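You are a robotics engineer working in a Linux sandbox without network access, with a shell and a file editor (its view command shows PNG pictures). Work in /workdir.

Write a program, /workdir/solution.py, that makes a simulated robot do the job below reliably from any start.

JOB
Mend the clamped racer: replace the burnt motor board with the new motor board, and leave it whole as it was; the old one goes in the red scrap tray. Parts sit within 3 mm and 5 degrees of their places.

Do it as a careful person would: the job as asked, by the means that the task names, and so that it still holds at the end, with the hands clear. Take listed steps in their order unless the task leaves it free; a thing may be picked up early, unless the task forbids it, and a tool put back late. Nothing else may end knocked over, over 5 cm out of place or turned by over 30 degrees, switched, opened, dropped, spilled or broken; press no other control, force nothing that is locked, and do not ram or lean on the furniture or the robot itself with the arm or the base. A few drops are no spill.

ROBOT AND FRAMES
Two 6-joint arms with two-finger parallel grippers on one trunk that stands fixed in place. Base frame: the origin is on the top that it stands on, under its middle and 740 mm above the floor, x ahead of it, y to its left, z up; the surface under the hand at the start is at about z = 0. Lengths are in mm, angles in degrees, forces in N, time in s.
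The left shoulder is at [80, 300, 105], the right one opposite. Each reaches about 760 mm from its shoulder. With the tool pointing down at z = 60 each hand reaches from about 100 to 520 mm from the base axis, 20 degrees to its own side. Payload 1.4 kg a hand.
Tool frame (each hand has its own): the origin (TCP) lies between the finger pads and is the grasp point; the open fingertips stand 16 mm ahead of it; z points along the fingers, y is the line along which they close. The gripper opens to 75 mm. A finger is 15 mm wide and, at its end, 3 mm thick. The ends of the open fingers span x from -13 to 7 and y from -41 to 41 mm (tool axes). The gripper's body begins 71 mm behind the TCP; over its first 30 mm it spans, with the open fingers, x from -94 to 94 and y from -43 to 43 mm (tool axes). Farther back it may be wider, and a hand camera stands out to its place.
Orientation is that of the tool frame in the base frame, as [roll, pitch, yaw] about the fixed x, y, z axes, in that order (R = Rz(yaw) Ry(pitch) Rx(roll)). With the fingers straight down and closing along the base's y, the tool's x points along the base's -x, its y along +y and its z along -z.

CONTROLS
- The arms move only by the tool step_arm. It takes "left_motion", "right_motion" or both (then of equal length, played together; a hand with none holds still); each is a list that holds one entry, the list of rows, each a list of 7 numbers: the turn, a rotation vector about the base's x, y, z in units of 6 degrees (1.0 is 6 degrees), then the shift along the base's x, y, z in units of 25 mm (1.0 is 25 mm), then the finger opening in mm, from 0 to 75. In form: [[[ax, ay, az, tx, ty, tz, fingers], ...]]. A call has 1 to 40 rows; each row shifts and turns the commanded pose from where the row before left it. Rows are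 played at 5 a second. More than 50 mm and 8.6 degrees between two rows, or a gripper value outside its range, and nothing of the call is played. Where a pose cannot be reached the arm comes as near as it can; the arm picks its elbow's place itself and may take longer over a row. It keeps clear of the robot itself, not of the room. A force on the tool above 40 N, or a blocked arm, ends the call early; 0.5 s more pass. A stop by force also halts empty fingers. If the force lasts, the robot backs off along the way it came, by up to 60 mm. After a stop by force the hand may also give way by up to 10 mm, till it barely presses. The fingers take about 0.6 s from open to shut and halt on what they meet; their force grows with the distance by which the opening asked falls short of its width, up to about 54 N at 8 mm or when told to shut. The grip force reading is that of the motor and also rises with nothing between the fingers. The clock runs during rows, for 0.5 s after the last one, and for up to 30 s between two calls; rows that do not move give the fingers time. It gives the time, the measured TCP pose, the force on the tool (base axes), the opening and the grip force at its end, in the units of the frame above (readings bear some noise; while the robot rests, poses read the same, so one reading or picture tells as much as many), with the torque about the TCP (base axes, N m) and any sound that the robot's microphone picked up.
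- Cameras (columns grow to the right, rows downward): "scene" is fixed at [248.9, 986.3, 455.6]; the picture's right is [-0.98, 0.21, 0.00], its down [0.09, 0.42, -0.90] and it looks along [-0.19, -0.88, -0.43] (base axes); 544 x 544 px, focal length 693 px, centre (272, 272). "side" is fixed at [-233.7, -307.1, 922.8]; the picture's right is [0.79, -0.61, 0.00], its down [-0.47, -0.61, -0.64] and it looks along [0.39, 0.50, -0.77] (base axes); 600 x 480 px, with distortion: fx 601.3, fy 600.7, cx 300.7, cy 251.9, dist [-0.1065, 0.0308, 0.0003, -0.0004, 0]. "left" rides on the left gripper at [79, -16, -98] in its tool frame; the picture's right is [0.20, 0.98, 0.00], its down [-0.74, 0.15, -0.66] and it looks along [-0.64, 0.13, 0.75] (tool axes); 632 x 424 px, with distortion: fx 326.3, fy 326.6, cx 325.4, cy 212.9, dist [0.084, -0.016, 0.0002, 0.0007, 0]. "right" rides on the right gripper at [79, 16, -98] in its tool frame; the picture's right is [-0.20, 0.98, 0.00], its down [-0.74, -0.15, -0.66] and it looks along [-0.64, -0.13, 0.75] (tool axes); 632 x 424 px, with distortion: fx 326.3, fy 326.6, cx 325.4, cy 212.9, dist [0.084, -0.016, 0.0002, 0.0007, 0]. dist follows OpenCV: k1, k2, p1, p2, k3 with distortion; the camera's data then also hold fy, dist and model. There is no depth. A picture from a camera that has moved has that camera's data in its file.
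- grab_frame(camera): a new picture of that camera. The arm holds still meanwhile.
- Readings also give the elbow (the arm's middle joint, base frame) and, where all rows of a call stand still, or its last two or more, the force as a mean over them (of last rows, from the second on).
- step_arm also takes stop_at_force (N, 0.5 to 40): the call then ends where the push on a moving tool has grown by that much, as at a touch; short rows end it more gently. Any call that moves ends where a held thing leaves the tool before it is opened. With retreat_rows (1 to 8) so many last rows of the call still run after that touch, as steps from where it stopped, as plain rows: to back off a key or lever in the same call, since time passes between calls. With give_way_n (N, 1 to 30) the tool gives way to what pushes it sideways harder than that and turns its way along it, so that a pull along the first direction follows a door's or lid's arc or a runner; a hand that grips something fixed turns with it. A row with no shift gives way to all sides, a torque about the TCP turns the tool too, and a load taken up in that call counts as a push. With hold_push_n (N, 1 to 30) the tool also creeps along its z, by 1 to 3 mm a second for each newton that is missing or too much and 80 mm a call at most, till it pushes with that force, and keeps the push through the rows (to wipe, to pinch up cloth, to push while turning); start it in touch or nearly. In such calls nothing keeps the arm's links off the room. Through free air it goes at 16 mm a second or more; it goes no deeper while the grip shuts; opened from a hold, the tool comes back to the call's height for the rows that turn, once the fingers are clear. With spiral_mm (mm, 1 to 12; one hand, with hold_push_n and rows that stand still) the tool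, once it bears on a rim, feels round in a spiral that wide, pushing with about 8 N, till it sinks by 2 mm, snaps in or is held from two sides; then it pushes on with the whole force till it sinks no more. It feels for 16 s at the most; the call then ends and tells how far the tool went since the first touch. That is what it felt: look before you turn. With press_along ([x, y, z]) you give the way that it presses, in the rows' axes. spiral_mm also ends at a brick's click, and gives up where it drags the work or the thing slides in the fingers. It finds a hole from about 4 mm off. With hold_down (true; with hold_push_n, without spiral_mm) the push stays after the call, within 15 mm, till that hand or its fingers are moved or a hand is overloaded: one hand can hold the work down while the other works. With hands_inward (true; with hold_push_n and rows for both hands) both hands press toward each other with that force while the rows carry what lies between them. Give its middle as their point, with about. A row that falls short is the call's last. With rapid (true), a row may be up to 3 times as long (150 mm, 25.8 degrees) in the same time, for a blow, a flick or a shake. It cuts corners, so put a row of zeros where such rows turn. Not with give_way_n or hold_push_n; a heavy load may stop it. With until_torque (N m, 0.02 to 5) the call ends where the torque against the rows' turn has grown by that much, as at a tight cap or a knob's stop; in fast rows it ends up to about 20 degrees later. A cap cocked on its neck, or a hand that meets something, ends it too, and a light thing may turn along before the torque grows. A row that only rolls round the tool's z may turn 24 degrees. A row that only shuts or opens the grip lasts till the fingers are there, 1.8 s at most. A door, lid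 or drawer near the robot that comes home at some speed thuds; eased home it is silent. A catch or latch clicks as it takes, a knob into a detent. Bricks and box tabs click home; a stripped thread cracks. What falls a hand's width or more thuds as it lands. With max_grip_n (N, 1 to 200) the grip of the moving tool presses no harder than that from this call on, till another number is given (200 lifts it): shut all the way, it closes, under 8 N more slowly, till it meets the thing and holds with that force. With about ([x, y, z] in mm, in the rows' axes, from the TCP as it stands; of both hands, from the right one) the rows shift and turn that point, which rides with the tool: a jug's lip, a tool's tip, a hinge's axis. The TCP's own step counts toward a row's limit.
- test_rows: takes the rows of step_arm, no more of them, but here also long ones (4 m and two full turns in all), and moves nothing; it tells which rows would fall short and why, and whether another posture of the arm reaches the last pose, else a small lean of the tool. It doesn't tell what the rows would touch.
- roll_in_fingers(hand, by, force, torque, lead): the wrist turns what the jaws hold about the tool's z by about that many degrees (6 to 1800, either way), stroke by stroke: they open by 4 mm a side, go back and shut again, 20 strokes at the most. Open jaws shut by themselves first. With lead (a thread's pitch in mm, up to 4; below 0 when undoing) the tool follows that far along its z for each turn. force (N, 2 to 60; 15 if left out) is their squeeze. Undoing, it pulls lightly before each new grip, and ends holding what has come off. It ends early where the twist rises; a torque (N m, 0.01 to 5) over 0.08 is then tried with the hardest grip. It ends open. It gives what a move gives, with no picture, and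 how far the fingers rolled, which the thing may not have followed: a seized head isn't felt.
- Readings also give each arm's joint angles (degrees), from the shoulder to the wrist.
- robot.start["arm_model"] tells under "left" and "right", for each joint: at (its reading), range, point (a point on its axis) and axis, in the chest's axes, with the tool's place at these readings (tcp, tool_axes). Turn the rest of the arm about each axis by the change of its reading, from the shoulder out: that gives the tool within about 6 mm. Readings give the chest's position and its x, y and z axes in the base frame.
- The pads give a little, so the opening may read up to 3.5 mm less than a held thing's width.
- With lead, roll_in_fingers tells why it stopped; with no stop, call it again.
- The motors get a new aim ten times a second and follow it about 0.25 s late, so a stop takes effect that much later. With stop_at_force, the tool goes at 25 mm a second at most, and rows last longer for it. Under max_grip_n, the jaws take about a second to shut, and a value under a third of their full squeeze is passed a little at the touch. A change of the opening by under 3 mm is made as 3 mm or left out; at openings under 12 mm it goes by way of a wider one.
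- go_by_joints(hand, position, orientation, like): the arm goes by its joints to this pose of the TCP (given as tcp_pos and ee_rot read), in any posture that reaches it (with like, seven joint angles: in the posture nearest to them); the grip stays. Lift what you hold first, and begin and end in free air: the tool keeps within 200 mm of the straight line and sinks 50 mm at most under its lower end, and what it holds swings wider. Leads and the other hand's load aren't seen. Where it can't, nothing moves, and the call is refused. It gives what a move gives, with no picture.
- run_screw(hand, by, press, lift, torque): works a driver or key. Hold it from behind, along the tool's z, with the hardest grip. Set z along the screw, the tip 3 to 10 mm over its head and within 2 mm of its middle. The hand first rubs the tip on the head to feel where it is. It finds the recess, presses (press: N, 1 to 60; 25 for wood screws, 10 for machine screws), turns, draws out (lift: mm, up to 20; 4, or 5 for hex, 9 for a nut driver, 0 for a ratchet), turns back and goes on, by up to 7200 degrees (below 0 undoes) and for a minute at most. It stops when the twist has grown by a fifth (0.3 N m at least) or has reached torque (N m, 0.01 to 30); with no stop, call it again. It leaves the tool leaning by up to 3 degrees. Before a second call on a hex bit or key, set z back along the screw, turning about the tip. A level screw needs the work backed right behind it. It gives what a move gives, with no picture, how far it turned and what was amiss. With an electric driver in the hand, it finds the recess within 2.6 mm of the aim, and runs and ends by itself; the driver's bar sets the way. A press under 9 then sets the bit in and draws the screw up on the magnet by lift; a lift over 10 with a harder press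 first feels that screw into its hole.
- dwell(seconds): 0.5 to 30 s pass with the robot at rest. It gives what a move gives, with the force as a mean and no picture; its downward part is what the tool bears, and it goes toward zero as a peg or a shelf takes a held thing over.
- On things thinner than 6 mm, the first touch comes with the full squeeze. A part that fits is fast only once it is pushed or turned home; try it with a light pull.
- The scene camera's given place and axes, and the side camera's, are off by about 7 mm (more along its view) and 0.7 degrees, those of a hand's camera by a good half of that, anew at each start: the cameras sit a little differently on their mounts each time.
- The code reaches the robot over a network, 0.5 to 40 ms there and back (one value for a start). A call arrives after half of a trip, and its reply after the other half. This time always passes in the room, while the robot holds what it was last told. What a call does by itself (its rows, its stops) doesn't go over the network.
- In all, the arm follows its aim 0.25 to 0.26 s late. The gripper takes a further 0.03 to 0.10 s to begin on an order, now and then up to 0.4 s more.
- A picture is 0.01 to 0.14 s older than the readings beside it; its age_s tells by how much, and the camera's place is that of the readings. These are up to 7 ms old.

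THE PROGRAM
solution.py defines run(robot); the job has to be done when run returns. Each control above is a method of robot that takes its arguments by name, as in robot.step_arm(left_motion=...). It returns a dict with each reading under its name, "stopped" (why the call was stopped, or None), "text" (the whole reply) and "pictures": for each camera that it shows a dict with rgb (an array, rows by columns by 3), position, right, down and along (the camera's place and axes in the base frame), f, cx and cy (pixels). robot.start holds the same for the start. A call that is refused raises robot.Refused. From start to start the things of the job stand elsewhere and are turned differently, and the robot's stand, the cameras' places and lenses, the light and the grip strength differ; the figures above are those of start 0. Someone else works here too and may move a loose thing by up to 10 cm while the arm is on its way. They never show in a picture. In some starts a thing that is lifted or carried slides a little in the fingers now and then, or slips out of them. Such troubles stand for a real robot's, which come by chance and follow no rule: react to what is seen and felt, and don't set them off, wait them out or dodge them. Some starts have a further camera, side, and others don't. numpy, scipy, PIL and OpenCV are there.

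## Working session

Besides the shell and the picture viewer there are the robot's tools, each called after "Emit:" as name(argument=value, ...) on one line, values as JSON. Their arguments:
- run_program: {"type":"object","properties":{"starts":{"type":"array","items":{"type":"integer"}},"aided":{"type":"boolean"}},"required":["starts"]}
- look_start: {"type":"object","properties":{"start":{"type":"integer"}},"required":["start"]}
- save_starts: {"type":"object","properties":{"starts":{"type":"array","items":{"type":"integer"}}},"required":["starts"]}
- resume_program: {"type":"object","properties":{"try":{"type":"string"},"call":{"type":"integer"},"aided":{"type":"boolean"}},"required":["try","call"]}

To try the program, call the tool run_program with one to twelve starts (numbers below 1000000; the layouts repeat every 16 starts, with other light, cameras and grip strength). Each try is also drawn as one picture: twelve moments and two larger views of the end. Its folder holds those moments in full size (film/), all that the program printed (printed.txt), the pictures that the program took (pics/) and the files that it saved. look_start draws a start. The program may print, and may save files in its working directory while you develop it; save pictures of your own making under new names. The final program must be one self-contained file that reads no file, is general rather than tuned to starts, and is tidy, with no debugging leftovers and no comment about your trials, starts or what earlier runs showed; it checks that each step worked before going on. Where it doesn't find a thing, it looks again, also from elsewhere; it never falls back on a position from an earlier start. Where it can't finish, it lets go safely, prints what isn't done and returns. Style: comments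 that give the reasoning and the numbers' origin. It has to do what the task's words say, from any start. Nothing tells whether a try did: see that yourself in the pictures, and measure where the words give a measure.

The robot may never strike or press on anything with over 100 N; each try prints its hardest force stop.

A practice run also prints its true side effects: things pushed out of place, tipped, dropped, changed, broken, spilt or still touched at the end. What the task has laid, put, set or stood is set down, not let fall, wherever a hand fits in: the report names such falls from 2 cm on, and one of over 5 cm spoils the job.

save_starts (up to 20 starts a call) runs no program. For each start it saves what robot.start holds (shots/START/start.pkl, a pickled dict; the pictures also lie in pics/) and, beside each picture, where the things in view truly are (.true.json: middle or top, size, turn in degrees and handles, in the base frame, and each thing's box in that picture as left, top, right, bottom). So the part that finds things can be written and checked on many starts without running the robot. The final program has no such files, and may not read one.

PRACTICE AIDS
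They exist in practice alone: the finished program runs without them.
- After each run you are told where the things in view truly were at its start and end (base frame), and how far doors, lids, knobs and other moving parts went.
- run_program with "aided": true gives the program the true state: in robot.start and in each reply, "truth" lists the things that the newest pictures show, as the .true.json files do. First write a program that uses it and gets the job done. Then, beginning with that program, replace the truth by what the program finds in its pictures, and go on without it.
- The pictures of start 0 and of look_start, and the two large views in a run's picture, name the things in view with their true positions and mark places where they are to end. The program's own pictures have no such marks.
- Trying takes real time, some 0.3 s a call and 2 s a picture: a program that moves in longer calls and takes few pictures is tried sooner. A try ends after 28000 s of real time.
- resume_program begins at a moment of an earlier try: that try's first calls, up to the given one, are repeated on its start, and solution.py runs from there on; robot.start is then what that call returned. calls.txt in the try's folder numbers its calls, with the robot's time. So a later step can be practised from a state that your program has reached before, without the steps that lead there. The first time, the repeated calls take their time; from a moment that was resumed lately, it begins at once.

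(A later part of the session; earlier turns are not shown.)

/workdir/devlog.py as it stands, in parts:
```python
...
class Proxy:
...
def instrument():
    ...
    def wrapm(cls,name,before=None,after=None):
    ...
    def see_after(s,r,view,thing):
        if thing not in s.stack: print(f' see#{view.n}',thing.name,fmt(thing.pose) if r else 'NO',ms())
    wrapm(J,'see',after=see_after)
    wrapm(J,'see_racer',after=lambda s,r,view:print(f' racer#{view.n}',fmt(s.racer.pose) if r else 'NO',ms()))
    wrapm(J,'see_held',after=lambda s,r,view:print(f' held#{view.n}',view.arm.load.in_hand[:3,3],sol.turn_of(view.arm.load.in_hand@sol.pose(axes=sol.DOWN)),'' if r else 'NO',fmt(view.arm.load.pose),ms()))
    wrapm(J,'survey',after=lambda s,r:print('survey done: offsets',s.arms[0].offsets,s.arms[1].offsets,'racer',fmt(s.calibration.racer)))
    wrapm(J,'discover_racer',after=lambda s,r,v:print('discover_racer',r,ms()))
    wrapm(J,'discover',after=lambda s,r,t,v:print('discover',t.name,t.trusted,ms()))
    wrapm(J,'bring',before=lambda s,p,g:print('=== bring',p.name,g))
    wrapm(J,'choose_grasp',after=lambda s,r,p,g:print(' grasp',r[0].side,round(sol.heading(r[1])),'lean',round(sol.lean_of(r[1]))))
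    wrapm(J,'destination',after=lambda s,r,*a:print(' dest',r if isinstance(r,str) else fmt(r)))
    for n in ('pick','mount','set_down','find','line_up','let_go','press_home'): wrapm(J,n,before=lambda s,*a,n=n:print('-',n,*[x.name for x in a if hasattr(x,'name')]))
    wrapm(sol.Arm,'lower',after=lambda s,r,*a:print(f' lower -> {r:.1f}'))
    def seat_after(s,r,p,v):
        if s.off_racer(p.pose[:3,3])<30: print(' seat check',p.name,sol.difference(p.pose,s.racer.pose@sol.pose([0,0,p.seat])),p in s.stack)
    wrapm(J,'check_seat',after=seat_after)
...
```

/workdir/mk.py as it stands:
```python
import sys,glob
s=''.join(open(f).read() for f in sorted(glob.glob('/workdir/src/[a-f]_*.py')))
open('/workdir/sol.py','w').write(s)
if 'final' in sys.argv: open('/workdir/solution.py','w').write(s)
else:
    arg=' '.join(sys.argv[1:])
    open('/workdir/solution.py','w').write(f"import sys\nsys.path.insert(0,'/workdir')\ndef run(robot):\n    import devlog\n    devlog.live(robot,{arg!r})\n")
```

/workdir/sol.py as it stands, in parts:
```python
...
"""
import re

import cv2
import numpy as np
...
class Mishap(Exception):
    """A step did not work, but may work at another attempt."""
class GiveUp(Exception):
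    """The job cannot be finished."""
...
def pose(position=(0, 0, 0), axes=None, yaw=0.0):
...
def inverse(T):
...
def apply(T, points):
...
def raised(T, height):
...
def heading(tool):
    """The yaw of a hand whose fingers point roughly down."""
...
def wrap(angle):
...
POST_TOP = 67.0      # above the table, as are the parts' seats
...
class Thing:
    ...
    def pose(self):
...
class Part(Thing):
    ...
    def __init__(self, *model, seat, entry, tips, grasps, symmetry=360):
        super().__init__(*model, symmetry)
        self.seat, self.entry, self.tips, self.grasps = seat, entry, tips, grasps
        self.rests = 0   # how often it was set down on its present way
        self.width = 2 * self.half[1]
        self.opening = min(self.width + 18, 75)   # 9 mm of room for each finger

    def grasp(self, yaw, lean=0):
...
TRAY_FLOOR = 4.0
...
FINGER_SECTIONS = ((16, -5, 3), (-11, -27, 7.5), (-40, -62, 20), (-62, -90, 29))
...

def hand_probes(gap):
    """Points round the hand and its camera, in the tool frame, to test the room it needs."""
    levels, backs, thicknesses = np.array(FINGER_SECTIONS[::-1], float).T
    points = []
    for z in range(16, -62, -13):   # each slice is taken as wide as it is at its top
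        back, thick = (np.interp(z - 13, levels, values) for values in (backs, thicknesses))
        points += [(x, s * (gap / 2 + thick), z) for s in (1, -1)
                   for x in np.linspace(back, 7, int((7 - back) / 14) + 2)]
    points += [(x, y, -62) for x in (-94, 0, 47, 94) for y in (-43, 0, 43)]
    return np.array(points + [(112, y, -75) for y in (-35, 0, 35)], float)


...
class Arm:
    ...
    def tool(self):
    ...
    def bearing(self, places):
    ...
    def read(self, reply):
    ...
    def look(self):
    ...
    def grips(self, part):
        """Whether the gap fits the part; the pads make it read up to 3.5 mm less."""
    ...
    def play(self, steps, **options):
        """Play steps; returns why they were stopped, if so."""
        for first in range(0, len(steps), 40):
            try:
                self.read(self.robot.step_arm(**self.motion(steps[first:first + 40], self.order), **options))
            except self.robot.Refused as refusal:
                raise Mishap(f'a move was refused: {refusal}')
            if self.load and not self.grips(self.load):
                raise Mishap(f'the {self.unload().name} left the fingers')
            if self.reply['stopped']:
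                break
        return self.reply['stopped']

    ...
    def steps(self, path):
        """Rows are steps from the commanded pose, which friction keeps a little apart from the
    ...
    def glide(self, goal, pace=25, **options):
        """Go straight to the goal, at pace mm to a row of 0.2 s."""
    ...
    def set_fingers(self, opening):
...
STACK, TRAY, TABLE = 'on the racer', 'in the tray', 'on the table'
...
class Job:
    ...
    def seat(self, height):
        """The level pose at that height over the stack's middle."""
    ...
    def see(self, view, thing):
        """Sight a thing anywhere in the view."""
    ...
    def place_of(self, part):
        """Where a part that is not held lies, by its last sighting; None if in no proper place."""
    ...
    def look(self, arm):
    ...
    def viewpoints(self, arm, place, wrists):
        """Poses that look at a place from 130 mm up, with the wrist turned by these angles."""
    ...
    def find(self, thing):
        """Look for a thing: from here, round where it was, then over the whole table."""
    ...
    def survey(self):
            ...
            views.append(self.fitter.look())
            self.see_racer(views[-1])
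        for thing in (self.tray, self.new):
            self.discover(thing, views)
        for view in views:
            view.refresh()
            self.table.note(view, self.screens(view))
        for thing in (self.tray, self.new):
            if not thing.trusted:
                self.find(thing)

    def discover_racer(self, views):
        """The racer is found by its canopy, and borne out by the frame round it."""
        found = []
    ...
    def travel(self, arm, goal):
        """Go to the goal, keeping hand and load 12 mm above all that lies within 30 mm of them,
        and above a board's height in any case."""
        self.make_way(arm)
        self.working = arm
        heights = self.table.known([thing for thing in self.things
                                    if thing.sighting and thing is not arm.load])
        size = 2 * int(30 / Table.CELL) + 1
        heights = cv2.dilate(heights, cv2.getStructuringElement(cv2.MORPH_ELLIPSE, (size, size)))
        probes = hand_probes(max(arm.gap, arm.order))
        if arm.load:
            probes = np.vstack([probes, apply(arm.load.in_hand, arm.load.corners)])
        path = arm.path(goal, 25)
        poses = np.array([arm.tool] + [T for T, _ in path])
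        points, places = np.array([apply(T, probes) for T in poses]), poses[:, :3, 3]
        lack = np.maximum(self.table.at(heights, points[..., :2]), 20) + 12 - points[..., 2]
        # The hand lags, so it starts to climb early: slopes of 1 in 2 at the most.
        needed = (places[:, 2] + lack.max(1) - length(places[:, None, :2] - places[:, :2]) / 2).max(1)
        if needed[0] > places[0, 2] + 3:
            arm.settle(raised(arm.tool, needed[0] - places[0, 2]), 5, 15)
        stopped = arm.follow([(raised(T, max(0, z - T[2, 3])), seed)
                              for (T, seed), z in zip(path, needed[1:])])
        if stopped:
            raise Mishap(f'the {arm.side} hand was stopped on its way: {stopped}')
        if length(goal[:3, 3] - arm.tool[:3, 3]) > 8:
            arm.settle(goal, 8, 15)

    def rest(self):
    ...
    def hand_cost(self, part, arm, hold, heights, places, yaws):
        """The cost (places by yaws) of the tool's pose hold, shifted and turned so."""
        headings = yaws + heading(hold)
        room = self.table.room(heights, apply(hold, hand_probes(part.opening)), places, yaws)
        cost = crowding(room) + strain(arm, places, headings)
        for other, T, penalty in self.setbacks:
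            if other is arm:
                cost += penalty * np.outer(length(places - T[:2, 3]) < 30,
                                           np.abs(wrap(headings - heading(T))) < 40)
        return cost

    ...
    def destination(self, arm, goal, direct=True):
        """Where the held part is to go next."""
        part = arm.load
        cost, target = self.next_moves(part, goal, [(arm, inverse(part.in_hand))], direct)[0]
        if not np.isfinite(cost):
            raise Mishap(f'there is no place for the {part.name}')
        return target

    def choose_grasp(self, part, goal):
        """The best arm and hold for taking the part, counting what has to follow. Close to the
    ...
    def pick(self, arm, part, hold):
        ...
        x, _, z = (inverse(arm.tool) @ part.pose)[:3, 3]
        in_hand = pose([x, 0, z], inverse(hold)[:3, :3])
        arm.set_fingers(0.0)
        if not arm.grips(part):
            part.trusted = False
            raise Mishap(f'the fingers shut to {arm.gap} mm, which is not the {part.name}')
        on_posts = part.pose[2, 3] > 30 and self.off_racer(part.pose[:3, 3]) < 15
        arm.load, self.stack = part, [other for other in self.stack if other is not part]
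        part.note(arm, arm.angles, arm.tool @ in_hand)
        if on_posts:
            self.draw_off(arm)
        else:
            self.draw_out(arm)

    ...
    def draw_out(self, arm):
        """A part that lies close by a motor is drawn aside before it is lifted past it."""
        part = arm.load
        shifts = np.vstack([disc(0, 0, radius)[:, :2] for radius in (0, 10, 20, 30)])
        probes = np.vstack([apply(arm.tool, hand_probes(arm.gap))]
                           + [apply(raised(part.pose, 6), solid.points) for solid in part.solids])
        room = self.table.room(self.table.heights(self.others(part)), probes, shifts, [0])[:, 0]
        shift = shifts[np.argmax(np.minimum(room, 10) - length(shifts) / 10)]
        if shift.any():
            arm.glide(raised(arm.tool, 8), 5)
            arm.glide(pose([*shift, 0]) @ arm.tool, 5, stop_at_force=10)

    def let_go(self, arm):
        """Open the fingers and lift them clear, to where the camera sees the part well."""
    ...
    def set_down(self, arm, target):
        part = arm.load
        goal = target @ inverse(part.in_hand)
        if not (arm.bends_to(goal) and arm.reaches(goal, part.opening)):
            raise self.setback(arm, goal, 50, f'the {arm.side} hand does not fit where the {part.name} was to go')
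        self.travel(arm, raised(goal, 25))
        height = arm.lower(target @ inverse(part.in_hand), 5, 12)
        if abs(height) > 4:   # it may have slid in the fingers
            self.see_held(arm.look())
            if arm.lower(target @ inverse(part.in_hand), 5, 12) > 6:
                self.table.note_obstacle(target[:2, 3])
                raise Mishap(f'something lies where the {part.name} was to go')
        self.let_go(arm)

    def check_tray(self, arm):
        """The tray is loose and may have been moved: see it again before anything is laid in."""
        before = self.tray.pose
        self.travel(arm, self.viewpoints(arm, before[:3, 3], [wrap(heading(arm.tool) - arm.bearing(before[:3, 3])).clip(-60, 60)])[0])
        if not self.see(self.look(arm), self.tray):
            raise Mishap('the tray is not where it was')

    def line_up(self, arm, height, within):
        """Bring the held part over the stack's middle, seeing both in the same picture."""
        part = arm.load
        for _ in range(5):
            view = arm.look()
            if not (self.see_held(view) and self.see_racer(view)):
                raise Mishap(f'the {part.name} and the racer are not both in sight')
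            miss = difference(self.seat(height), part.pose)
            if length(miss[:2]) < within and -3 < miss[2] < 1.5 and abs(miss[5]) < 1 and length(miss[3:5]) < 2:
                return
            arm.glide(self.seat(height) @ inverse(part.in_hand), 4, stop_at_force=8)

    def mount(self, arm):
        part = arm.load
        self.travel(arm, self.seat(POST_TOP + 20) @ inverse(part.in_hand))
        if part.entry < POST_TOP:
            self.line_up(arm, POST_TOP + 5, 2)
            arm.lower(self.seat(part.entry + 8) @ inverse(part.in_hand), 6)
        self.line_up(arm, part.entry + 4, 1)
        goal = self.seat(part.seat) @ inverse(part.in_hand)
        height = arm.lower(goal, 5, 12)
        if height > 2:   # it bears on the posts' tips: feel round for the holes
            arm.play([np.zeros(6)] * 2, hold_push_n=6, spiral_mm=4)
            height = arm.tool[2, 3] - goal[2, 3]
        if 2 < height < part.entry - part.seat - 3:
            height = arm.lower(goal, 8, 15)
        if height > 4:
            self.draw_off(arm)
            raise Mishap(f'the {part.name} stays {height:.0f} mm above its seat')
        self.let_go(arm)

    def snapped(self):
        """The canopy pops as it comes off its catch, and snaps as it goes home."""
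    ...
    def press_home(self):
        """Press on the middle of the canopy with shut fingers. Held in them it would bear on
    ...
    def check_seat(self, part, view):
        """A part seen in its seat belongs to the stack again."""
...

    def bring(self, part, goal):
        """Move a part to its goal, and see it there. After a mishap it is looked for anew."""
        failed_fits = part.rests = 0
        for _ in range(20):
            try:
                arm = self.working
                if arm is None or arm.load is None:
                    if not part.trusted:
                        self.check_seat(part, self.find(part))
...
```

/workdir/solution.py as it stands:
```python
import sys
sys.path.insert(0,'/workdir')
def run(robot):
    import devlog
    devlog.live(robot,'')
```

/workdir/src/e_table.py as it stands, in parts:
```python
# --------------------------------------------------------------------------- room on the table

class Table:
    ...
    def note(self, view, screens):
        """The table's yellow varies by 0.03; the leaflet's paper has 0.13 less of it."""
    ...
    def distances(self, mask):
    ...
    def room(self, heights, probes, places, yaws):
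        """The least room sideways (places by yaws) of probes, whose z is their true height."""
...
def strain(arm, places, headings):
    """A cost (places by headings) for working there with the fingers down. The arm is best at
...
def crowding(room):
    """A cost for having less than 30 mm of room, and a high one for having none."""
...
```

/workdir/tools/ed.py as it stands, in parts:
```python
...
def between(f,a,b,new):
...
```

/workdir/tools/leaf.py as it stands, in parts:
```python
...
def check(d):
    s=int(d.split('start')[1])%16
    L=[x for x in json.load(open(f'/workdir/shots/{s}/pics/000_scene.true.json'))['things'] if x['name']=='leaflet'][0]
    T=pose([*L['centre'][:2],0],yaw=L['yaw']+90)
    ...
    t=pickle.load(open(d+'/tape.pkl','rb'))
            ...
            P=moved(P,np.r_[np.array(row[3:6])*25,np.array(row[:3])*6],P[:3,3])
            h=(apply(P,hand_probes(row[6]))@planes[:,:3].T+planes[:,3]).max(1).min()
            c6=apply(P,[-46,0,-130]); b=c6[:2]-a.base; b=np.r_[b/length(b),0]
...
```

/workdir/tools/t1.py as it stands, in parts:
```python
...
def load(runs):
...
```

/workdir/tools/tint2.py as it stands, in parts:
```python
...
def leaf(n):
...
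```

View /tmp/m.png

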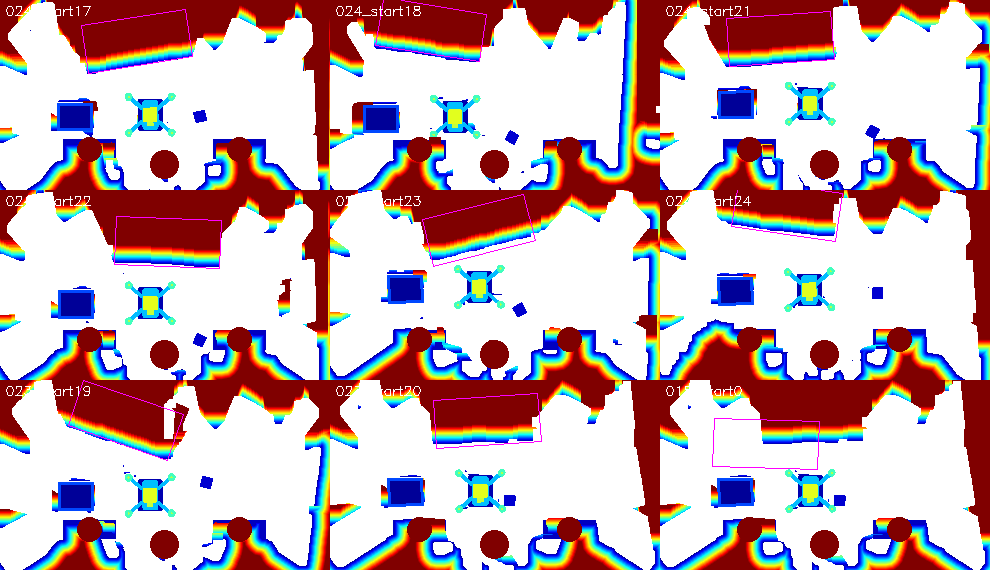

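```bash
cd /workdir; python - <<'E'
from tools.ed import *
between(E,"        # The leaflet faces the robot and its sides","        return np.maximum(np.maximum(known, self.robot)",'''        depth = self.distances(bare)
        # The leaflet faces the robot and its sides are sheer, so in a wide patch the depth counts
        # from the front rim. It may stand askew: the greatest within 40 mm sideways is taken.
        wide = ~bare & (cv2.dilate(depth, np.ones((21, 21), np.uint8)) > 30)
        X = self.places[..., 0]
        behind = np.nan_to_num(X - np.fmax.accumulate(np.where(bare, X, np.nan), 1))
        depth = np.maximum(depth, wide * cv2.dilate(behind, np.ones((21, 1), np.uint8)))
''')
E
python mk.py; ls runs/018_start0 runs/018_start0/film | head -30; ls shots/0/pics start0/pics; python - <<'E'
import json,glob
for f in glob.glob('/workdir/shots/0/pics/*.true.json'): print(f,[(x['name'],x.get('centre'),x.get('yaw')) for x in json.load(open(f))['things'] if x['name']=='leaflet'])
E
python - <<'E'
import cv2,numpy as np,glob
a=cv2.imread('/workdir/shots/0/pics/000_scene.png'); f=sorted(glob.glob('/workdir/runs/018_start0/film/*')); print(f)
b=cv2.imread(f[0]); c=cv2.imread(f[-1])
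cv2.imwrite('/tmp/m.png',np.hstack([cv2.resize(x,(int(x.shape[1]*330/x.shape[0]),330)) for x in (a,b,c)]))
E
```

```text
runs/018_start0:
calls.txt
film
film.png
log.txt
printed.txt
solution.py
tape.pkl

runs/018_start0/film:
00_245s.png
01_245s.png
02_245s.png
03_259s.png
04_259s.png
05_259s.png
06_259s.png
07_259s.png
08_259s.png
09_260s.png
10_260s.png
11_260s.png
shots/0/pics:
000_left.json
000_left.png
000_left.true.json
000_right.json
000_right.png
000_right.true.json
000_scene.json
000_scene.png
000_scene.true.json
000_side.json
000_side.png
000_side.true.json

start0/pics:
000_left.json
000_left.png
000_right.json
000_right.png
000_scene.json
000_scene.png
000_side.json
000_side.png
/workdir/shots/0/pics/000_side.true.json [('leaflet', [404.0, 237.0, 133.0], -92.0)]
/workdir/shots/0/pics/000_scene.true.json [('leaflet', [404.0, 237.0, 133.0], -92.0)]
/workdir/shots/0/pics/000_right.true.json [('leaflet', [404.0, 237.0, 133.0], -92.0)]
/workdir/shots/0/pics/000_left.true.json [('leaflet', [404.0, 237.0, 133.0], -92.0)]
['/workdir/runs/018_start0/film/00_245s.png', '/workdir/runs/018_start0/film/01_245s.png', '/workdir/runs/018_start0/film/02_245s.png', '/workdir/runs/018_start0/film/03_259s.png', '/workdir/runs/018_start0/film/04_259s.png', '/workdir/runs/018_start0/film/05_259s.png', '/workdir/runs/018_start0/film/06_259s.png', '/workdir/runs/018_start0/film/07_259s.png', '/workdir/runs/018_start0/film/08_259s.png', '/workdir/runs/018_start0/film/09_260s.png', '/workdir/runs/018_start0/film/10_260s.png', '/workdir/runs/018_start0/film/11_260s.png']
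```

View /tmp/m.png

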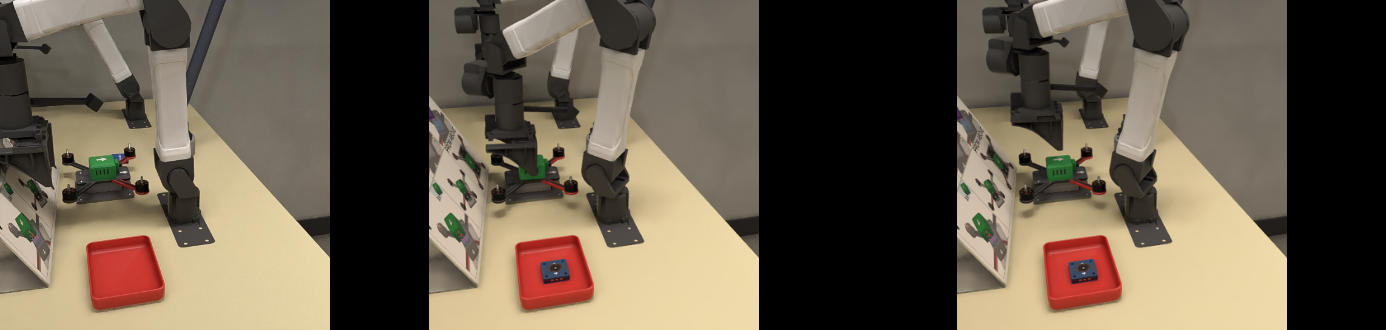

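```bash
cd /workdir; for r in 024_start24 023_start18; do echo == $r; grep -B14 -A12 'something lies' runs/$r/log.txt | cut -c1-190; done
```

```text
== 024_start24
  #104 t163.7 l n3 d[0. 0. 0.]  p[164.8 216.6  17.4] F[0.7 1.1 1.9] gap 41.0/54.3  ['head pan, tilt: [9.5, 68.8]']
 dest [172. 204.   0.] yaw -89.8 tilt 0.0
- set_down
  #106 t166.3 l n5 d[ 0.2 -0.3 61.1]  p[162.9 219.7  73.4] F[-0.5 -0.2 -1.1] gap 41.0/54.2  ['head pan, tilt: [9.5, 68.8]']
  #107 t167.0 l n1 d[ 2.1 -3.4  5.1]  p[165.3 215.5  79.8] F[-0.4  1.4 -2.1] gap 41.0/54.1  ['head pan, tilt: [9.5, 68.8]']
  #108 t168.0 l n2 d[  0.4 -13.8   6.3]  p[166.2 201.5  85.9] F[ 0.4  0.9 -2.4] gap 41.0/54.0  ['head pan, tilt: [9.5, 68.8]']
  #109 t169.1 l n3 d[ -0.7   0.4 -43.7]  p[166.7 199.3  46.4] F[-0.5  0.6  0.7] gap 41.0/54.1  ['head pan, tilt: [9.5, 68.8]']
  #110 t171.1 l n11 d[ -1.3   2.8 -41.1] {'stop_at_force': 5} p[165.5 202.   26. ] F[0.5 0.  0.4] gap 41.0/54.0 stopped in row 8 (left hand): the force on the tool changed by as much ['head 
  #111 t172.2 l n6 d[ -0.1   0.1 -20.7] {'stop_at_force': 5} p[164.8 202.6  26.2] F[-1.1  1.3 -0.2] gap 41.0/53.8 stopped in row 3 (left hand): the force on the tool changed by as much ['hea
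 lower -> 8.9
 held#112 [ 0.6  0.  19.2] [0. 0. 0.] NO [172.9 205.2   8.7] yaw -89.7 tilt 0.4 (0.49/56 0.49/56 0.49/56 0.49/56 0.49/56 0.49/56 0.49/56)
  #113 t173.6 l n6 d[ -1.   -0.9 -20.6] {'stop_at_force': 5} p[165.4 201.9  25.9] F[ 0.  -0.6  0.8] gap 41.0/54.2 stopped in row 3 (left hand): the force on the tool changed by as much ['hea
  #114 t174.7 l n6 d[ -0.    0.2 -20.6] {'stop_at_force': 5} p[164.9 202.2  26. ] F[0.8 0.  0.9] gap 41.0/53.6 stopped in row 3 (left hand): the force on the tool changed by as much ['head p
 lower -> 8.7
something lies where the burnt motor board was to go; trying again
  #115 t176.8 l n8 d[ 0.3 -0.3 76.9]  p[164.7 203.2  99.5] F[-0.4  1.3 -1.7] gap 41.0/53.8  ['head pan, tilt: [9.5, 68.8]']
 dest [ 28. 140.   0.] yaw -29.8 tilt 0.0
- set_down
  #117 t183.2 l n23 d[-142.   -62.   -48.3]  p[ 23.8 140.7  54.7] F[ 1.2 -1.3  0.7] gap 41.0/54.0  ['head pan, tilt: [9.5, 68.8]']
  #118 t183.9 l n1 d[ -1.1   0.5 -10.5]  p[ 23.1 139.9  45.8] F[0.7 0.1 0.9] gap 41.0/54.5  ['head pan, tilt: [9.5, 68.8]']
  #119 t186.1 l n10 d[ -0.4   1.6 -38.5] {'stop_at_force': 5} p[ 22.9 142.9  21.4] F[-0.4 -0.3 -0.1] gap 41.0/54.3 stopped in row 9 (left hand): the force on the tool changed by as much ['he
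  #120 t187.2 l n4 d[ -0.2  -1.4 -14.1] {'stop_at_force': 5} p[ 22.3 143.8  21.5] F[-0.4 -0.5 -0.3] gap 41.0/53.5 stopped in row 3 (left hand): the force on the tool changed by as much ['hea
 lower -> 2.2
- let_go
  #121 t188.5 l n3 d[0. 0. 0.]  p[ 22.3 144.   20.7] F[-0.4  0.9 -0.4] gap 60.0/0.1  ['head pan, tilt: [9.5, 68.8]']
  #122 t190.1 l n5 d[ 0.  -0.3 56.9]  p[ 22.7 143.   75. ] F[ 0.5 -0.4 -0.8] gap 60.0/0.0  ['head pan, tilt: [9.5, 68.8]']
- find burnt motor board
== 023_start18
  #262 t289.1 r n3 d[0. 0. 0.]  p[140.6   7.9  22.7] F[-0.3 -0.8  2.9] gap 40.9/56.6  
 route right 180 [140.  12.   0.] yaw -75.2 tilt 0.0
- set_down
  #264 t291.2 r n6 d[-0.1 -0.7 78.2]  p[141.    3.3  90.5] F[ 0.4 -1.1 -1.8] gap 40.9/56.4  
  #265 t292.1 r n1 d[-0.5  3.9 10.4]  p[141.1   8.4 101.3] F[ 1.1  2.4 -0.2] gap 40.9/56.8  
  #266 t293.0 r n2 d[-7.3  1.9  3.4]  p[134.7   9.8 106.9] F[ 0.3 -0.8 -0.5] gap 40.9/57.4  
  #267 t294.3 r n4 d[ -0.8   0.9 -59.3]  p[133.   11.1  55. ] F[-0.4  0.4  0.4] gap 40.9/57.1  
  #268 t296.6 r n12 d[  1.   -0.  -44.3] {'stop_at_force': 5} p[134.9  10.9  31.5] F[-1.1  0.2  0.3] gap 40.9/56.6 stopped in row 9 (right hand): the force on the tool changed by as muc 
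  #269 t297.9 r n6 d[ -0.9   0.2 -20.8] {'stop_at_force': 5} p[134.3  12.6  30. ] F[1.  0.3 0. ] gap 40.9/57.9 stopped in row 4 (right hand): the force on the tool changed by as muc 
 lower -> 7.4
 held#270 [-0.   0.1 19.1] [   1.9   -0.1 -179.4]  [141.1  14.7   7.8] yaw -75.9 tilt 1.4 (0.93/203)
  #271 t299.1 r n5 d[ -1.1  -2.1 -19.8] {'stop_at_force': 5} p[134.4  10.6  30.4] F[-0.1 -0.8  0.4] gap 40.9/56.8 stopped in row 3 (right hand): the force on the tool changed by as muc 
  #272 t300.2 r n6 d[ -0.3   0.1 -20.2] {'stop_at_force': 5} p[135.4   9.9  29.5] F[-0.1 -0.3 -0.2] gap 40.9/57.0 stopped in row 3 (right hand): the force on the tool changed by as muc 
 lower -> 7.4
something lies where the new motor board was to go; trying again
  #273 t302.4 r n8 d[-0.1 -0.7 78.4]  p[133.8   8.1 102.6] F[-0.4  0.2 -1. ] gap 40.9/56.6  
 route right 180 [204. -36.   0.] yaw -45.2 tilt 0.0
- set_down
  #275 t305.1 r n9 d[ 63.8 -45.2 -43.8]  p[193.7 -32.7  62.2] F[-0.3  3.4  0.9] gap 40.9/57.0  
  #276 t306.0 r n2 d[  4.   -4.2 -16.5]  p[197.9 -37.9  47.2] F[-0.2  0.8 -0.1] gap 40.9/56.6  
  #277 t308.6 r n10 d[ -0.1   1.3 -38.4] {'stop_at_force': 5} p[198.7 -36.9  20.9] F[-0.7 -0.9  0.3] gap 40.9/57.0 stopped in row 10 (right hand): the force on the tool changed by as mu 
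 lower -> 0.2
- let_go
  #278 t310.3 r n3 d[0. 0. 0.]  p[198.7 -37.6  21. ] F[-1.8 -0.6  0.3] gap 59.9/0.1  
  #279 t311.8 r n5 d[-0.2 -0.5 56.9]  p[199.2 -39.5  71.2] F[ 0.   1.4 -1.6] gap 59.9/0.0  
- find new motor board
 see#280 new motor board [205.9 -36.9   0.6] yaw -45.3 tilt 0.3 (0.97/201)
```

```bash
cd /workdir; python - <<'E'
from tools.ed import *
between(B,'def hand_probes(gap):','# ---------' if False else '    points += [(x, y, -62)','''def hand_probes(opening, width):
    """Points round the hand and its camera, in the tool frame, to test the room it needs while
    the fingers go between that opening and a part's width."""
    levels, backs, thicknesses = np.array(FINGER_SECTIONS[::-1], float).T
    points = []
    for z in range(16, -62, -13):   # each slice is taken as wide as it is at its top
        back, thick = (np.interp(z - 13, levels, values) for values in (backs, thicknesses))
        points += [(x, s * y, z) for s in (1, -1) for y in (width / 2, opening / 2 + thick)
                   for x in np.linspace(back, 7, int((7 - back) / 14) + 2)]
''')
sub(F,'hand_probes(max(arm.gap, arm.order))','hand_probes(*sorted([arm.gap, arm.order], reverse=True))')
sub(F,'''        room = self.table.room(heights, apply(hold, hand_probes(part.opening)), places, yaws)
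        cost = crowding(room) + strain(arm, places, headings)
''','''        probes = apply(hold, hand_probes(part.opening, part.width))
        cost = crowding(self.table.room(heights, probes, places, yaws)) + strain(arm, places, headings)
''')
sub(F,'hand_probes(arm.gap))]','hand_probes(arm.gap, arm.gap))]')
sub('/workdir/tools/leaf.py','hand_probes(row[6])','hand_probes(row[6],row[6])')
sub(A,'import re\n','import re\nfrom contextlib import suppress\n')
sub(D,'''            if self.load and not self.grips(self.load):
''','''            if self.load and self.gap < self.load.width - 10:
''')
between(F,'    def check_tray(self, arm):','    def line_up(','''    def check_tray(self, arm):
        """The tray is loose and may have been moved: see it again before anything is laid in."""
        place = self.tray.pose[:3, 3]
        wrist = np.clip(wrap(heading(arm.tool) - arm.bearing(place)), -60, 60)
        self.travel(arm, self.viewpoints(arm, place, [wrist])[0])
        if not self.see(self.look(arm), self.tray):
            raise Mishap('the tray is not where it was')

''')
s=open(F).read(); i=s.index('    def bring(self, part, goal):')
open(F,'w').write(s[:i]+'''    # ---- the steps

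    def arrived(self, part, goal):
        """Whether a part that is not held is seen at its goal, and fast there."""
        if goal == TRAY and not self.tray.trusted:
            self.find(self.tray)
        if not part.trusted:
            self.check_seat(part, self.find(part))
        if self.place_of(part) != goal:
            return False
        if part is not self.canopy or goal != STACK or self.press_home():
            return True
        if part.fittings > 2:
            raise GiveUp('the canopy is in place, but its catch was not heard to take')
        return False

    def advance(self, part, goal):
        """Take the part up if it is not held, and bring it to its goal or nearer to it."""
        arm = self.working
        if arm is None or arm.load is None:
            if self.arrived(part, goal):
                return True
            arm, hold = self.choose_grasp(part, goal)
            self.pick(arm, part, hold)
        # A part that twice fails to go on is set down, to be taken afresh.
        target = self.destination(arm, goal, self.tray.trusted if goal == TRAY else part.misfits < 2)
        if target is STACK:
            self.mount(arm)
        elif target[2, 3] == TRAY_FLOOR:
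            self.check_tray(arm)
            self.set_down(arm, self.destination(arm, goal))
            self.tray.trusted = False   # the check is to rest on a fresh sight of both
        else:
            self.set_down(arm, target)
        return False

    def persist(self, attempts, action, *arguments):
        """Repeat an action until it reports success."""
        for _ in range(attempts):
            try:
                if action(*arguments):
                    return True
            except Mishap as mishap:
                print(f'{mishap}; trying again')
                self.back_off()
        return False

    def back_off(self):
        """Release what the fingers hold by mistake, and lift them above the stack."""
        arm = self.working
        if arm:
            with suppress(Mishap):
                if arm.load is None and arm.order == 0:
                    arm.set_fingers(min(max(arm.gap + 18, 60), 75))
                arm.glide(raised(arm.tool, max(0, 105 - arm.tool[2, 3])), 10)

    def work(self):
        if not self.persist(3, self.survey):
            raise GiveUp('the hands cannot look round the table')
        while self.steps:
            part, goal = self.steps[0]
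            part.rests = 0
            if not self.persist(20, self.advance, part, goal):
                raise GiveUp(f'the {part.name} could not be brought {goal}')
            self.steps.pop(0)

    def withdraw(self):
        """Set down what is still held, and take the hand clear of the work."""
        arm = self.working
        if arm and arm.load:
            self.set_down(arm, self.destination(arm, TABLE))
        if arm:
            self.rest()
        return True


def run(robot):
    job = Job(robot)
    try:
        job.work()
        print('Done: the new motor board is in the racer, the burnt one in the tray.')
    except GiveUp as reason:
        print(f'Stopped: {reason}.')
        print('Not done:', '; '.join(f'{part.name} {goal}' for part, goal in job.steps))
    if not job.persist(5, job.withdraw):
        print('Not done: the hand could not be freed and taken clear.')
''')
sub(F,'''            if not thing.trusted:
                self.find(thing)

''','''            if not thing.trusted:
                self.find(thing)
        return True

''')
sub(F,'''        part = arm.load
        self.travel(arm, self.seat(POST_TOP + 20) @ inverse(part.in_hand))
''','''        part = arm.load
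        part.misfits += 1   # until it is known to have gone on
        self.travel(arm, self.seat(POST_TOP + 20) @ inverse(part.in_hand))
''')
sub(F,'''mm above its seat')
        self.let_go(arm)
''','''mm above its seat')
        part.fittings += 1
        self.let_go(arm)
''')
sub(F,'''                raise Mishap(f'something lies where the {part.name} was to go')
''','''                raise Mishap(f'something lies where the {part.name} was to go')
        part.rests += 1
''')
sub(F,'''        part.note(arm, arm.angles, arm.tool @ in_hand)
''','''        part.note(arm, arm.angles, arm.tool @ in_hand)
        part.misfits = 0
''')
sub(F,"        part.misfits += 1   # until it is known to have gone on\n","        part.attempts += 1\n")
sub(F,"part.misfits = 0","part.attempts = 0")
sub(F,"part.misfits < 2","part.attempts < 2")
sub(B,'''        self.rests = 0   # how often it was set down on its present way
''','''        self.rests = 0      # how often it was set down on its present way
        self.attempts = 0   # how often it was offered to the racer in its present grip
        self.fittings = 0   # how often it was left on the racer
''')
sub('/workdir/devlog.py',"    wrapm(J,'bring',before=lambda s,p,g:print('=== bring',p.name,g))\n","    wrapm(J,'persist',before=lambda s,n,a,*x:x and print('=== bring',x[0].name,x[1]))\n")
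E
python mk.py; python -c "import sol"; python devlog.py 024_start17 -q | tail -5
```

```text
 dest [284. 236.   0.] yaw 0.1 tilt 0.0
- set_down
TAPE DIVERGES at 41 step_arm step_arm ['left_motion', 'stop_at_force'] ['left_motion']
end of tape
calls 40 pics 15 cpu 14.6 offsets [-0.4  1.2 -0.6  2.3  1.   0.6] [ 0.5  0.5  0.5  1.   0.5 -0.2]
```

Emit:
run_program(starts=[31,32,33,34,35,36,37,38,39,40,41,42])

```text
start 31: the program ran to its end; ended at 323 s after 215 calls; force stops 0; side effects: none; picture: runs/025_start31/film.png
truly, at the start (base frame, mm): new motor board middle [133.0, -158.0, 5.0], turned 69.0 degrees; drone canopy middle [247.0, -140.0, 58.0], turned -90.0 degrees; red scrap tray top [250.0, 150.0, 4.0], turned -90.0 degrees; leaflet middle [504.0, -156.0, 133.0], turned -86.0 degrees; scrap tray middle [250.0, 150.0, 13.0], turned -90.0 degrees; duct tape middle [615.0, 380.0, 24.0], turned -94.0 degrees; glue gun middle [615.0, -660.0, 18.0], turned -86.0 degrees
truly, at the end (base frame, mm): new motor board middle [255.0, -140.0, 49.0], turned -90.0 degrees; drone canopy middle [247.0, -140.0, 58.0], turned -89.0 degrees; burnt motor board middle [251.0, 156.0, 9.0], turned -89.0 degrees; red scrap tray top [250.0, 150.0, 4.0], turned -90.0 degrees; scrap tray middle [250.0, 150.0, 13.0], turned -90.0 degrees; leaflet middle [506.0, -157.0, 133.0], turned -87.0 degrees; duct tape middle [615.0, 380.0, 24.0], turned -94.0 degrees
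the canopy lies otherwise than planned for; trying again
Done: the new motor board is in the racer, the burnt one in the tray.

start 32: the program ran to its end; ended at 302 s after 175 calls; force stops 0; side effects: none; picture: runs/025_start32/film.png
truly, at the start (base frame, mm): new motor board middle [151.0, 14.0, 5.0], turned -95.0 degrees; drone canopy middle [197.0, 160.0, 58.0], turned -90.0 degrees; red scrap tray top [200.0, 450.0, 4.0], turned -90.0 degrees; leaflet middle [404.0, 237.0, 133.0], turned -92.0 degrees; glue gun middle [565.0, -360.0, 18.0], turned -86.0 degrees; scrap tray middle [200.0, 450.0, 13.0], turned -90.0 degrees
truly, at the end (base frame, mm): new motor board middle [205.0, 160.0, 49.0], turned -90.0 degrees; drone canopy middle [197.0, 160.0, 58.0], turned -91.0 degrees; burnt motor board middle [196.0, 450.0, 9.0], turned -90.0 degrees; red scrap tray top [200.0, 450.0, 4.0], turned -90.0 degrees; scrap tray middle [200.0, 450.0, 13.0], turned -90.0 degrees; leaflet middle [404.0, 237.0, 133.0], turned -92.0 degrees; glue gun middle [565.0, -360.0, 18.0], turned -86.0 degrees
Done: the new motor board is in the racer, the burnt one in the tray.

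start 33: the simulator could not run this start; take another

start 34: the simulator could not run this start; take another

start 35: the program ran to its end; ended at 297 s after 190 calls; force stops 0; side effects: none; picture: runs/025_start35/film.png
truly, at the start (base frame, mm): new motor board middle [244.0, -164.0, 5.0], turned 82.0 degrees; drone canopy middle [197.0, 60.0, 58.0], turned -90.0 degrees; red scrap tray top [200.0, 350.0, 4.0], turned -90.0 degrees; leaflet middle [499.0, 157.0, 133.0], turned -109.0 degrees; scrap tray middle [200.0, 350.0, 13.0], turned -90.0 degrees; glue gun middle [565.0, -460.0, 18.0], turned -86.0 degrees; duct tape middle [565.0, 580.0, 24.0], turned -94.0 degrees
truly, at the end (base frame, mm): new motor board middle [205.0, 60.0, 49.0], turned -90.0 degrees; drone canopy middle [197.0, 60.0, 58.0], turned -90.0 degrees; burnt motor board middle [198.0, 364.0, 9.0], turned 1.0 degrees; red scrap tray top [200.0, 350.0, 4.0], turned -90.0 degrees; scrap tray middle [200.0, 350.0, 13.0], turned -90.0 degrees; leaflet middle [499.0, 157.0, 133.0], turned -109.0 degrees; glue gun middle [565.0, -460.0, 18.0], turned -86.0 degrees; duct tape middle [565.0, 580.0, 24.0], turned -94.0 degrees
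Done: the new motor board is in the racer, the burnt one in the tray.

start 36: the program ran to its end; ended at 298 s after 175 calls; force stops 0; side effects: none; picture: runs/025_start36/film.png
truly, at the start (base frame, mm): new motor board middle [168.0, -59.0, 5.0], turned -96.0 degrees; drone canopy middle [197.0, 60.0, 58.0], turned -90.0 degrees; red scrap tray top [200.0, 350.0, 4.0], turned -90.0 degrees; leaflet middle [496.0, 31.0, 133.0], turned -86.0 degrees; scrap tray middle [200.0, 350.0, 13.0], turned -90.0 degrees; glue gun middle [565.0, -460.0, 18.0], turned -86.0 degrees; duct tape middle [565.0, 580.0, 24.0], turned -94.0 degrees
truly, at the end (base frame, mm): new motor board middle [205.0, 60.0, 49.0], turned -90.0 degrees; drone canopy middle [197.0, 60.0, 58.0], turned -90.0 degrees; burnt motor board middle [195.0, 361.0, 9.0], turned -105.0 degrees; red scrap tray top [200.0, 350.0, 4.0], turned -90.0 degrees; scrap tray middle [200.0, 350.0, 13.0], turned -90.0 degrees; glue gun middle [565.0, -460.0, 18.0], turned -86.0 degrees; leaflet middle [496.0, 31.0, 133.0], turned -86.0 degrees
the flight controller stays 13 mm above its seat; trying again
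Done: the new motor board is in the racer, the burnt one in the tray.

start 37: the simulator could not run this start; take another

start 38: the program ran to its end; ended at 329 s after 202 calls; force stops 0; side effects: none; picture: runs/025_start38/film.png
truly, at the start (base frame, mm): new motor board middle [67.0, -147.0, 5.0], turned 74.0 degrees; drone canopy middle [197.0, 60.0, 58.0], turned -90.0 degrees; red scrap tray top [200.0, 350.0, 4.0], turned -90.0 degrees; scrap tray middle [200.0, 350.0, 13.0], turned -90.0 degrees; glue gun middle [565.0, -460.0, 18.0], turned -86.0 degrees; leaflet middle [450.0, -11.0, 133.0], turned -92.0 degrees; duct tape middle [565.0, 580.0, 24.0], turned -94.0 degrees
truly, at the end (base frame, mm): new motor board middle [205.0, 60.0, 49.0], turned -90.0 degrees; drone canopy middle [197.0, 60.0, 58.0], turned -90.0 degrees; burnt motor board middle [196.0, 362.0, 9.0], turned -105.0 degrees; red scrap tray top [200.0, 350.0, 4.0], turned -90.0 degrees; scrap tray middle [200.0, 350.0, 13.0], turned -90.0 degrees; leaflet middle [450.0, -11.0, 133.0], turned -92.0 degrees; glue gun middle [565.0, -460.0, 18.0], turned -86.0 degrees; duct tape middle [565.0, 580.0, 24.0], turned -94.0 degrees
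the new motor board stays 23 mm above its seat; trying again
Done: the new motor board is in the racer, the burnt one in the tray.

start 39: the program ran to its end; ended at 264 s after 166 calls; force stops 0; side effects: none; picture: runs/025_start39/film.png
truly, at the start (base frame, mm): new motor board middle [161.0, -100.0, 5.0], turned 120.0 degrees; drone canopy middle [247.0, 60.0, 58.0], turned -90.0 degrees; red scrap tray top [250.0, 350.0, 4.0], turned -90.0 degrees; scrap tray middle [250.0, 350.0, 13.0], turned -90.0 degrees; glue gun middle [615.0, -460.0, 18.0], turned -86.0 degrees; leaflet middle [499.0, 65.0, 133.0], turned -76.0 degrees
truly, at the end (base frame, mm): new motor board middle [255.0, 60.0, 49.0], turned -90.0 degrees; drone canopy middle [247.0, 60.0, 58.0], turned -90.0 degrees; burnt motor board middle [247.0, 350.0, 9.0], turned -90.0 degrees; red scrap tray top [250.0, 350.0, 4.0], turned -90.0 degrees; scrap tray middle [250.0, 350.0, 13.0], turned -90.0 degrees; leaflet middle [499.0, 65.0, 133.0], turned -76.0 degrees; glue gun middle [615.0, -460.0, 18.0], turned -86.0 degrees
Done: the new motor board is in the racer, the burnt one in the tray.

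start 40: the program ran to its end; ended at 327 s after 200 calls; force stops 0; side effects: none; picture: runs/025_start40/film.png
truly, at the start (base frame, mm): new motor board middle [242.0, -216.0, 5.0], turned 87.0 degrees; drone canopy middle [247.0, 60.0, 58.0], turned -90.0 degrees; red scrap tray top [250.0, 350.0, 4.0], turned -90.0 degrees; scrap tray middle [250.0, 350.0, 13.0], turned -90.0 degrees; leaflet middle [580.0, 153.0, 133.0], turned -98.0 degrees; glue gun middle [615.0, -460.0, 18.0], turned -86.0 degrees; duct tape middle [615.0, 580.0, 24.0], turned -94.0 degrees
truly, at the end (base frame, mm): new motor board middle [255.0, 60.0, 49.0], turned -90.0 degrees; drone canopy middle [247.0, 60.0, 58.0], turned -90.0 degrees; burnt motor board middle [247.0, 350.0, 9.0], turned -90.0 degrees; red scrap tray top [250.0, 350.0, 4.0], turned -90.0 degrees; scrap tray middle [250.0, 350.0, 13.0], turned -90.0 degrees; leaflet middle [580.0, 153.0, 133.0], turned -98.0 degrees; glue gun middle [615.0, -460.0, 18.0], turned -86.0 degrees
the burnt motor board left the fingers; trying again
the new motor board stays 23 mm above its seat; trying again
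Done: the new motor board is in the racer, the burnt one in the tray.

start 41: the program ran to its end; ended at 362 s after 205 calls; force stops 0; side effects: none; picture: runs/025_start41/film.png
truly, at the start (base frame, mm): new motor board middle [174.0, -63.0, 5.0], turned 50.0 degrees; drone canopy middle [197.0, 60.0, 58.0], turned -90.0 degrees; red scrap tray top [200.0, 350.0, 4.0], turned -90.0 degrees; scrap tray middle [200.0, 350.0, 13.0], turned -90.0 degrees; glue gun middle [565.0, -460.0, 18.0], turned -86.0 degrees; leaflet middle [492.0, 44.0, 133.0], turned -97.0 degrees; duct tape middle [565.0, 580.0, 24.0], turned -94.0 degrees
truly, at the end (base frame, mm): new motor board middle [205.0, 60.0, 49.0], turned -90.0 degrees; drone canopy middle [197.0, 60.0, 58.0], turned -90.0 degrees; burnt motor board middle [197.0, 361.0, 9.0], turned -105.0 degrees; red scrap tray top [200.0, 350.0, 4.0], turned -90.0 degrees; scrap tray middle [200.0, 350.0, 13.0], turned -90.0 degrees; leaflet middle [492.0, 44.0, 133.0], turned -97.0 degrees; glue gun middle [565.0, -460.0, 18.0], turned -86.0 degrees; duct tape middle [565.0, 580.0, 24.0], turned -94.0 degrees
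the flight controller stays 12 mm above its seat; trying again
Done: the new motor board is in the racer, the burnt one in the tray.

start 42: the program ran to its end; ended at 238 s after 155 calls; force stops 0; side effects: none; picture: runs/025_start42/film.png
truly, at the start (base frame, mm): new motor board middle [140.0, -126.0, 5.0], turned -166.0 degrees; drone canopy middle [247.0, 160.0, 58.0], turned -90.0 degrees; red scrap tray top [250.0, 450.0, 4.0], turned -90.0 degrees; leaflet middle [519.0, 266.0, 133.0], turned -107.0 degrees; scrap tray middle [250.0, 450.0, 13.0], turned -90.0 degrees; glue gun middle [615.0, -360.0, 18.0], turned -86.0 degrees
truly, at the end (base frame, mm): new motor board middle [255.0, 160.0, 49.0], turned -90.0 degrees; drone canopy middle [247.0, 160.0, 58.0], turned -90.0 degrees; burnt motor board middle [245.0, 449.0, 9.0], turned -90.0 degrees; red scrap tray top [250.0, 450.0, 4.0], turned -90.0 degrees; scrap tray middle [250.0, 450.0, 13.0], turned -90.0 degrees; leaflet middle [519.0, 266.0, 133.0], turned -107.0 degrees; glue gun middle [615.0, -360.0, 18.0], turned -86.0 degrees
Done: the new motor board is in the racer, the burnt one in the tray.
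```

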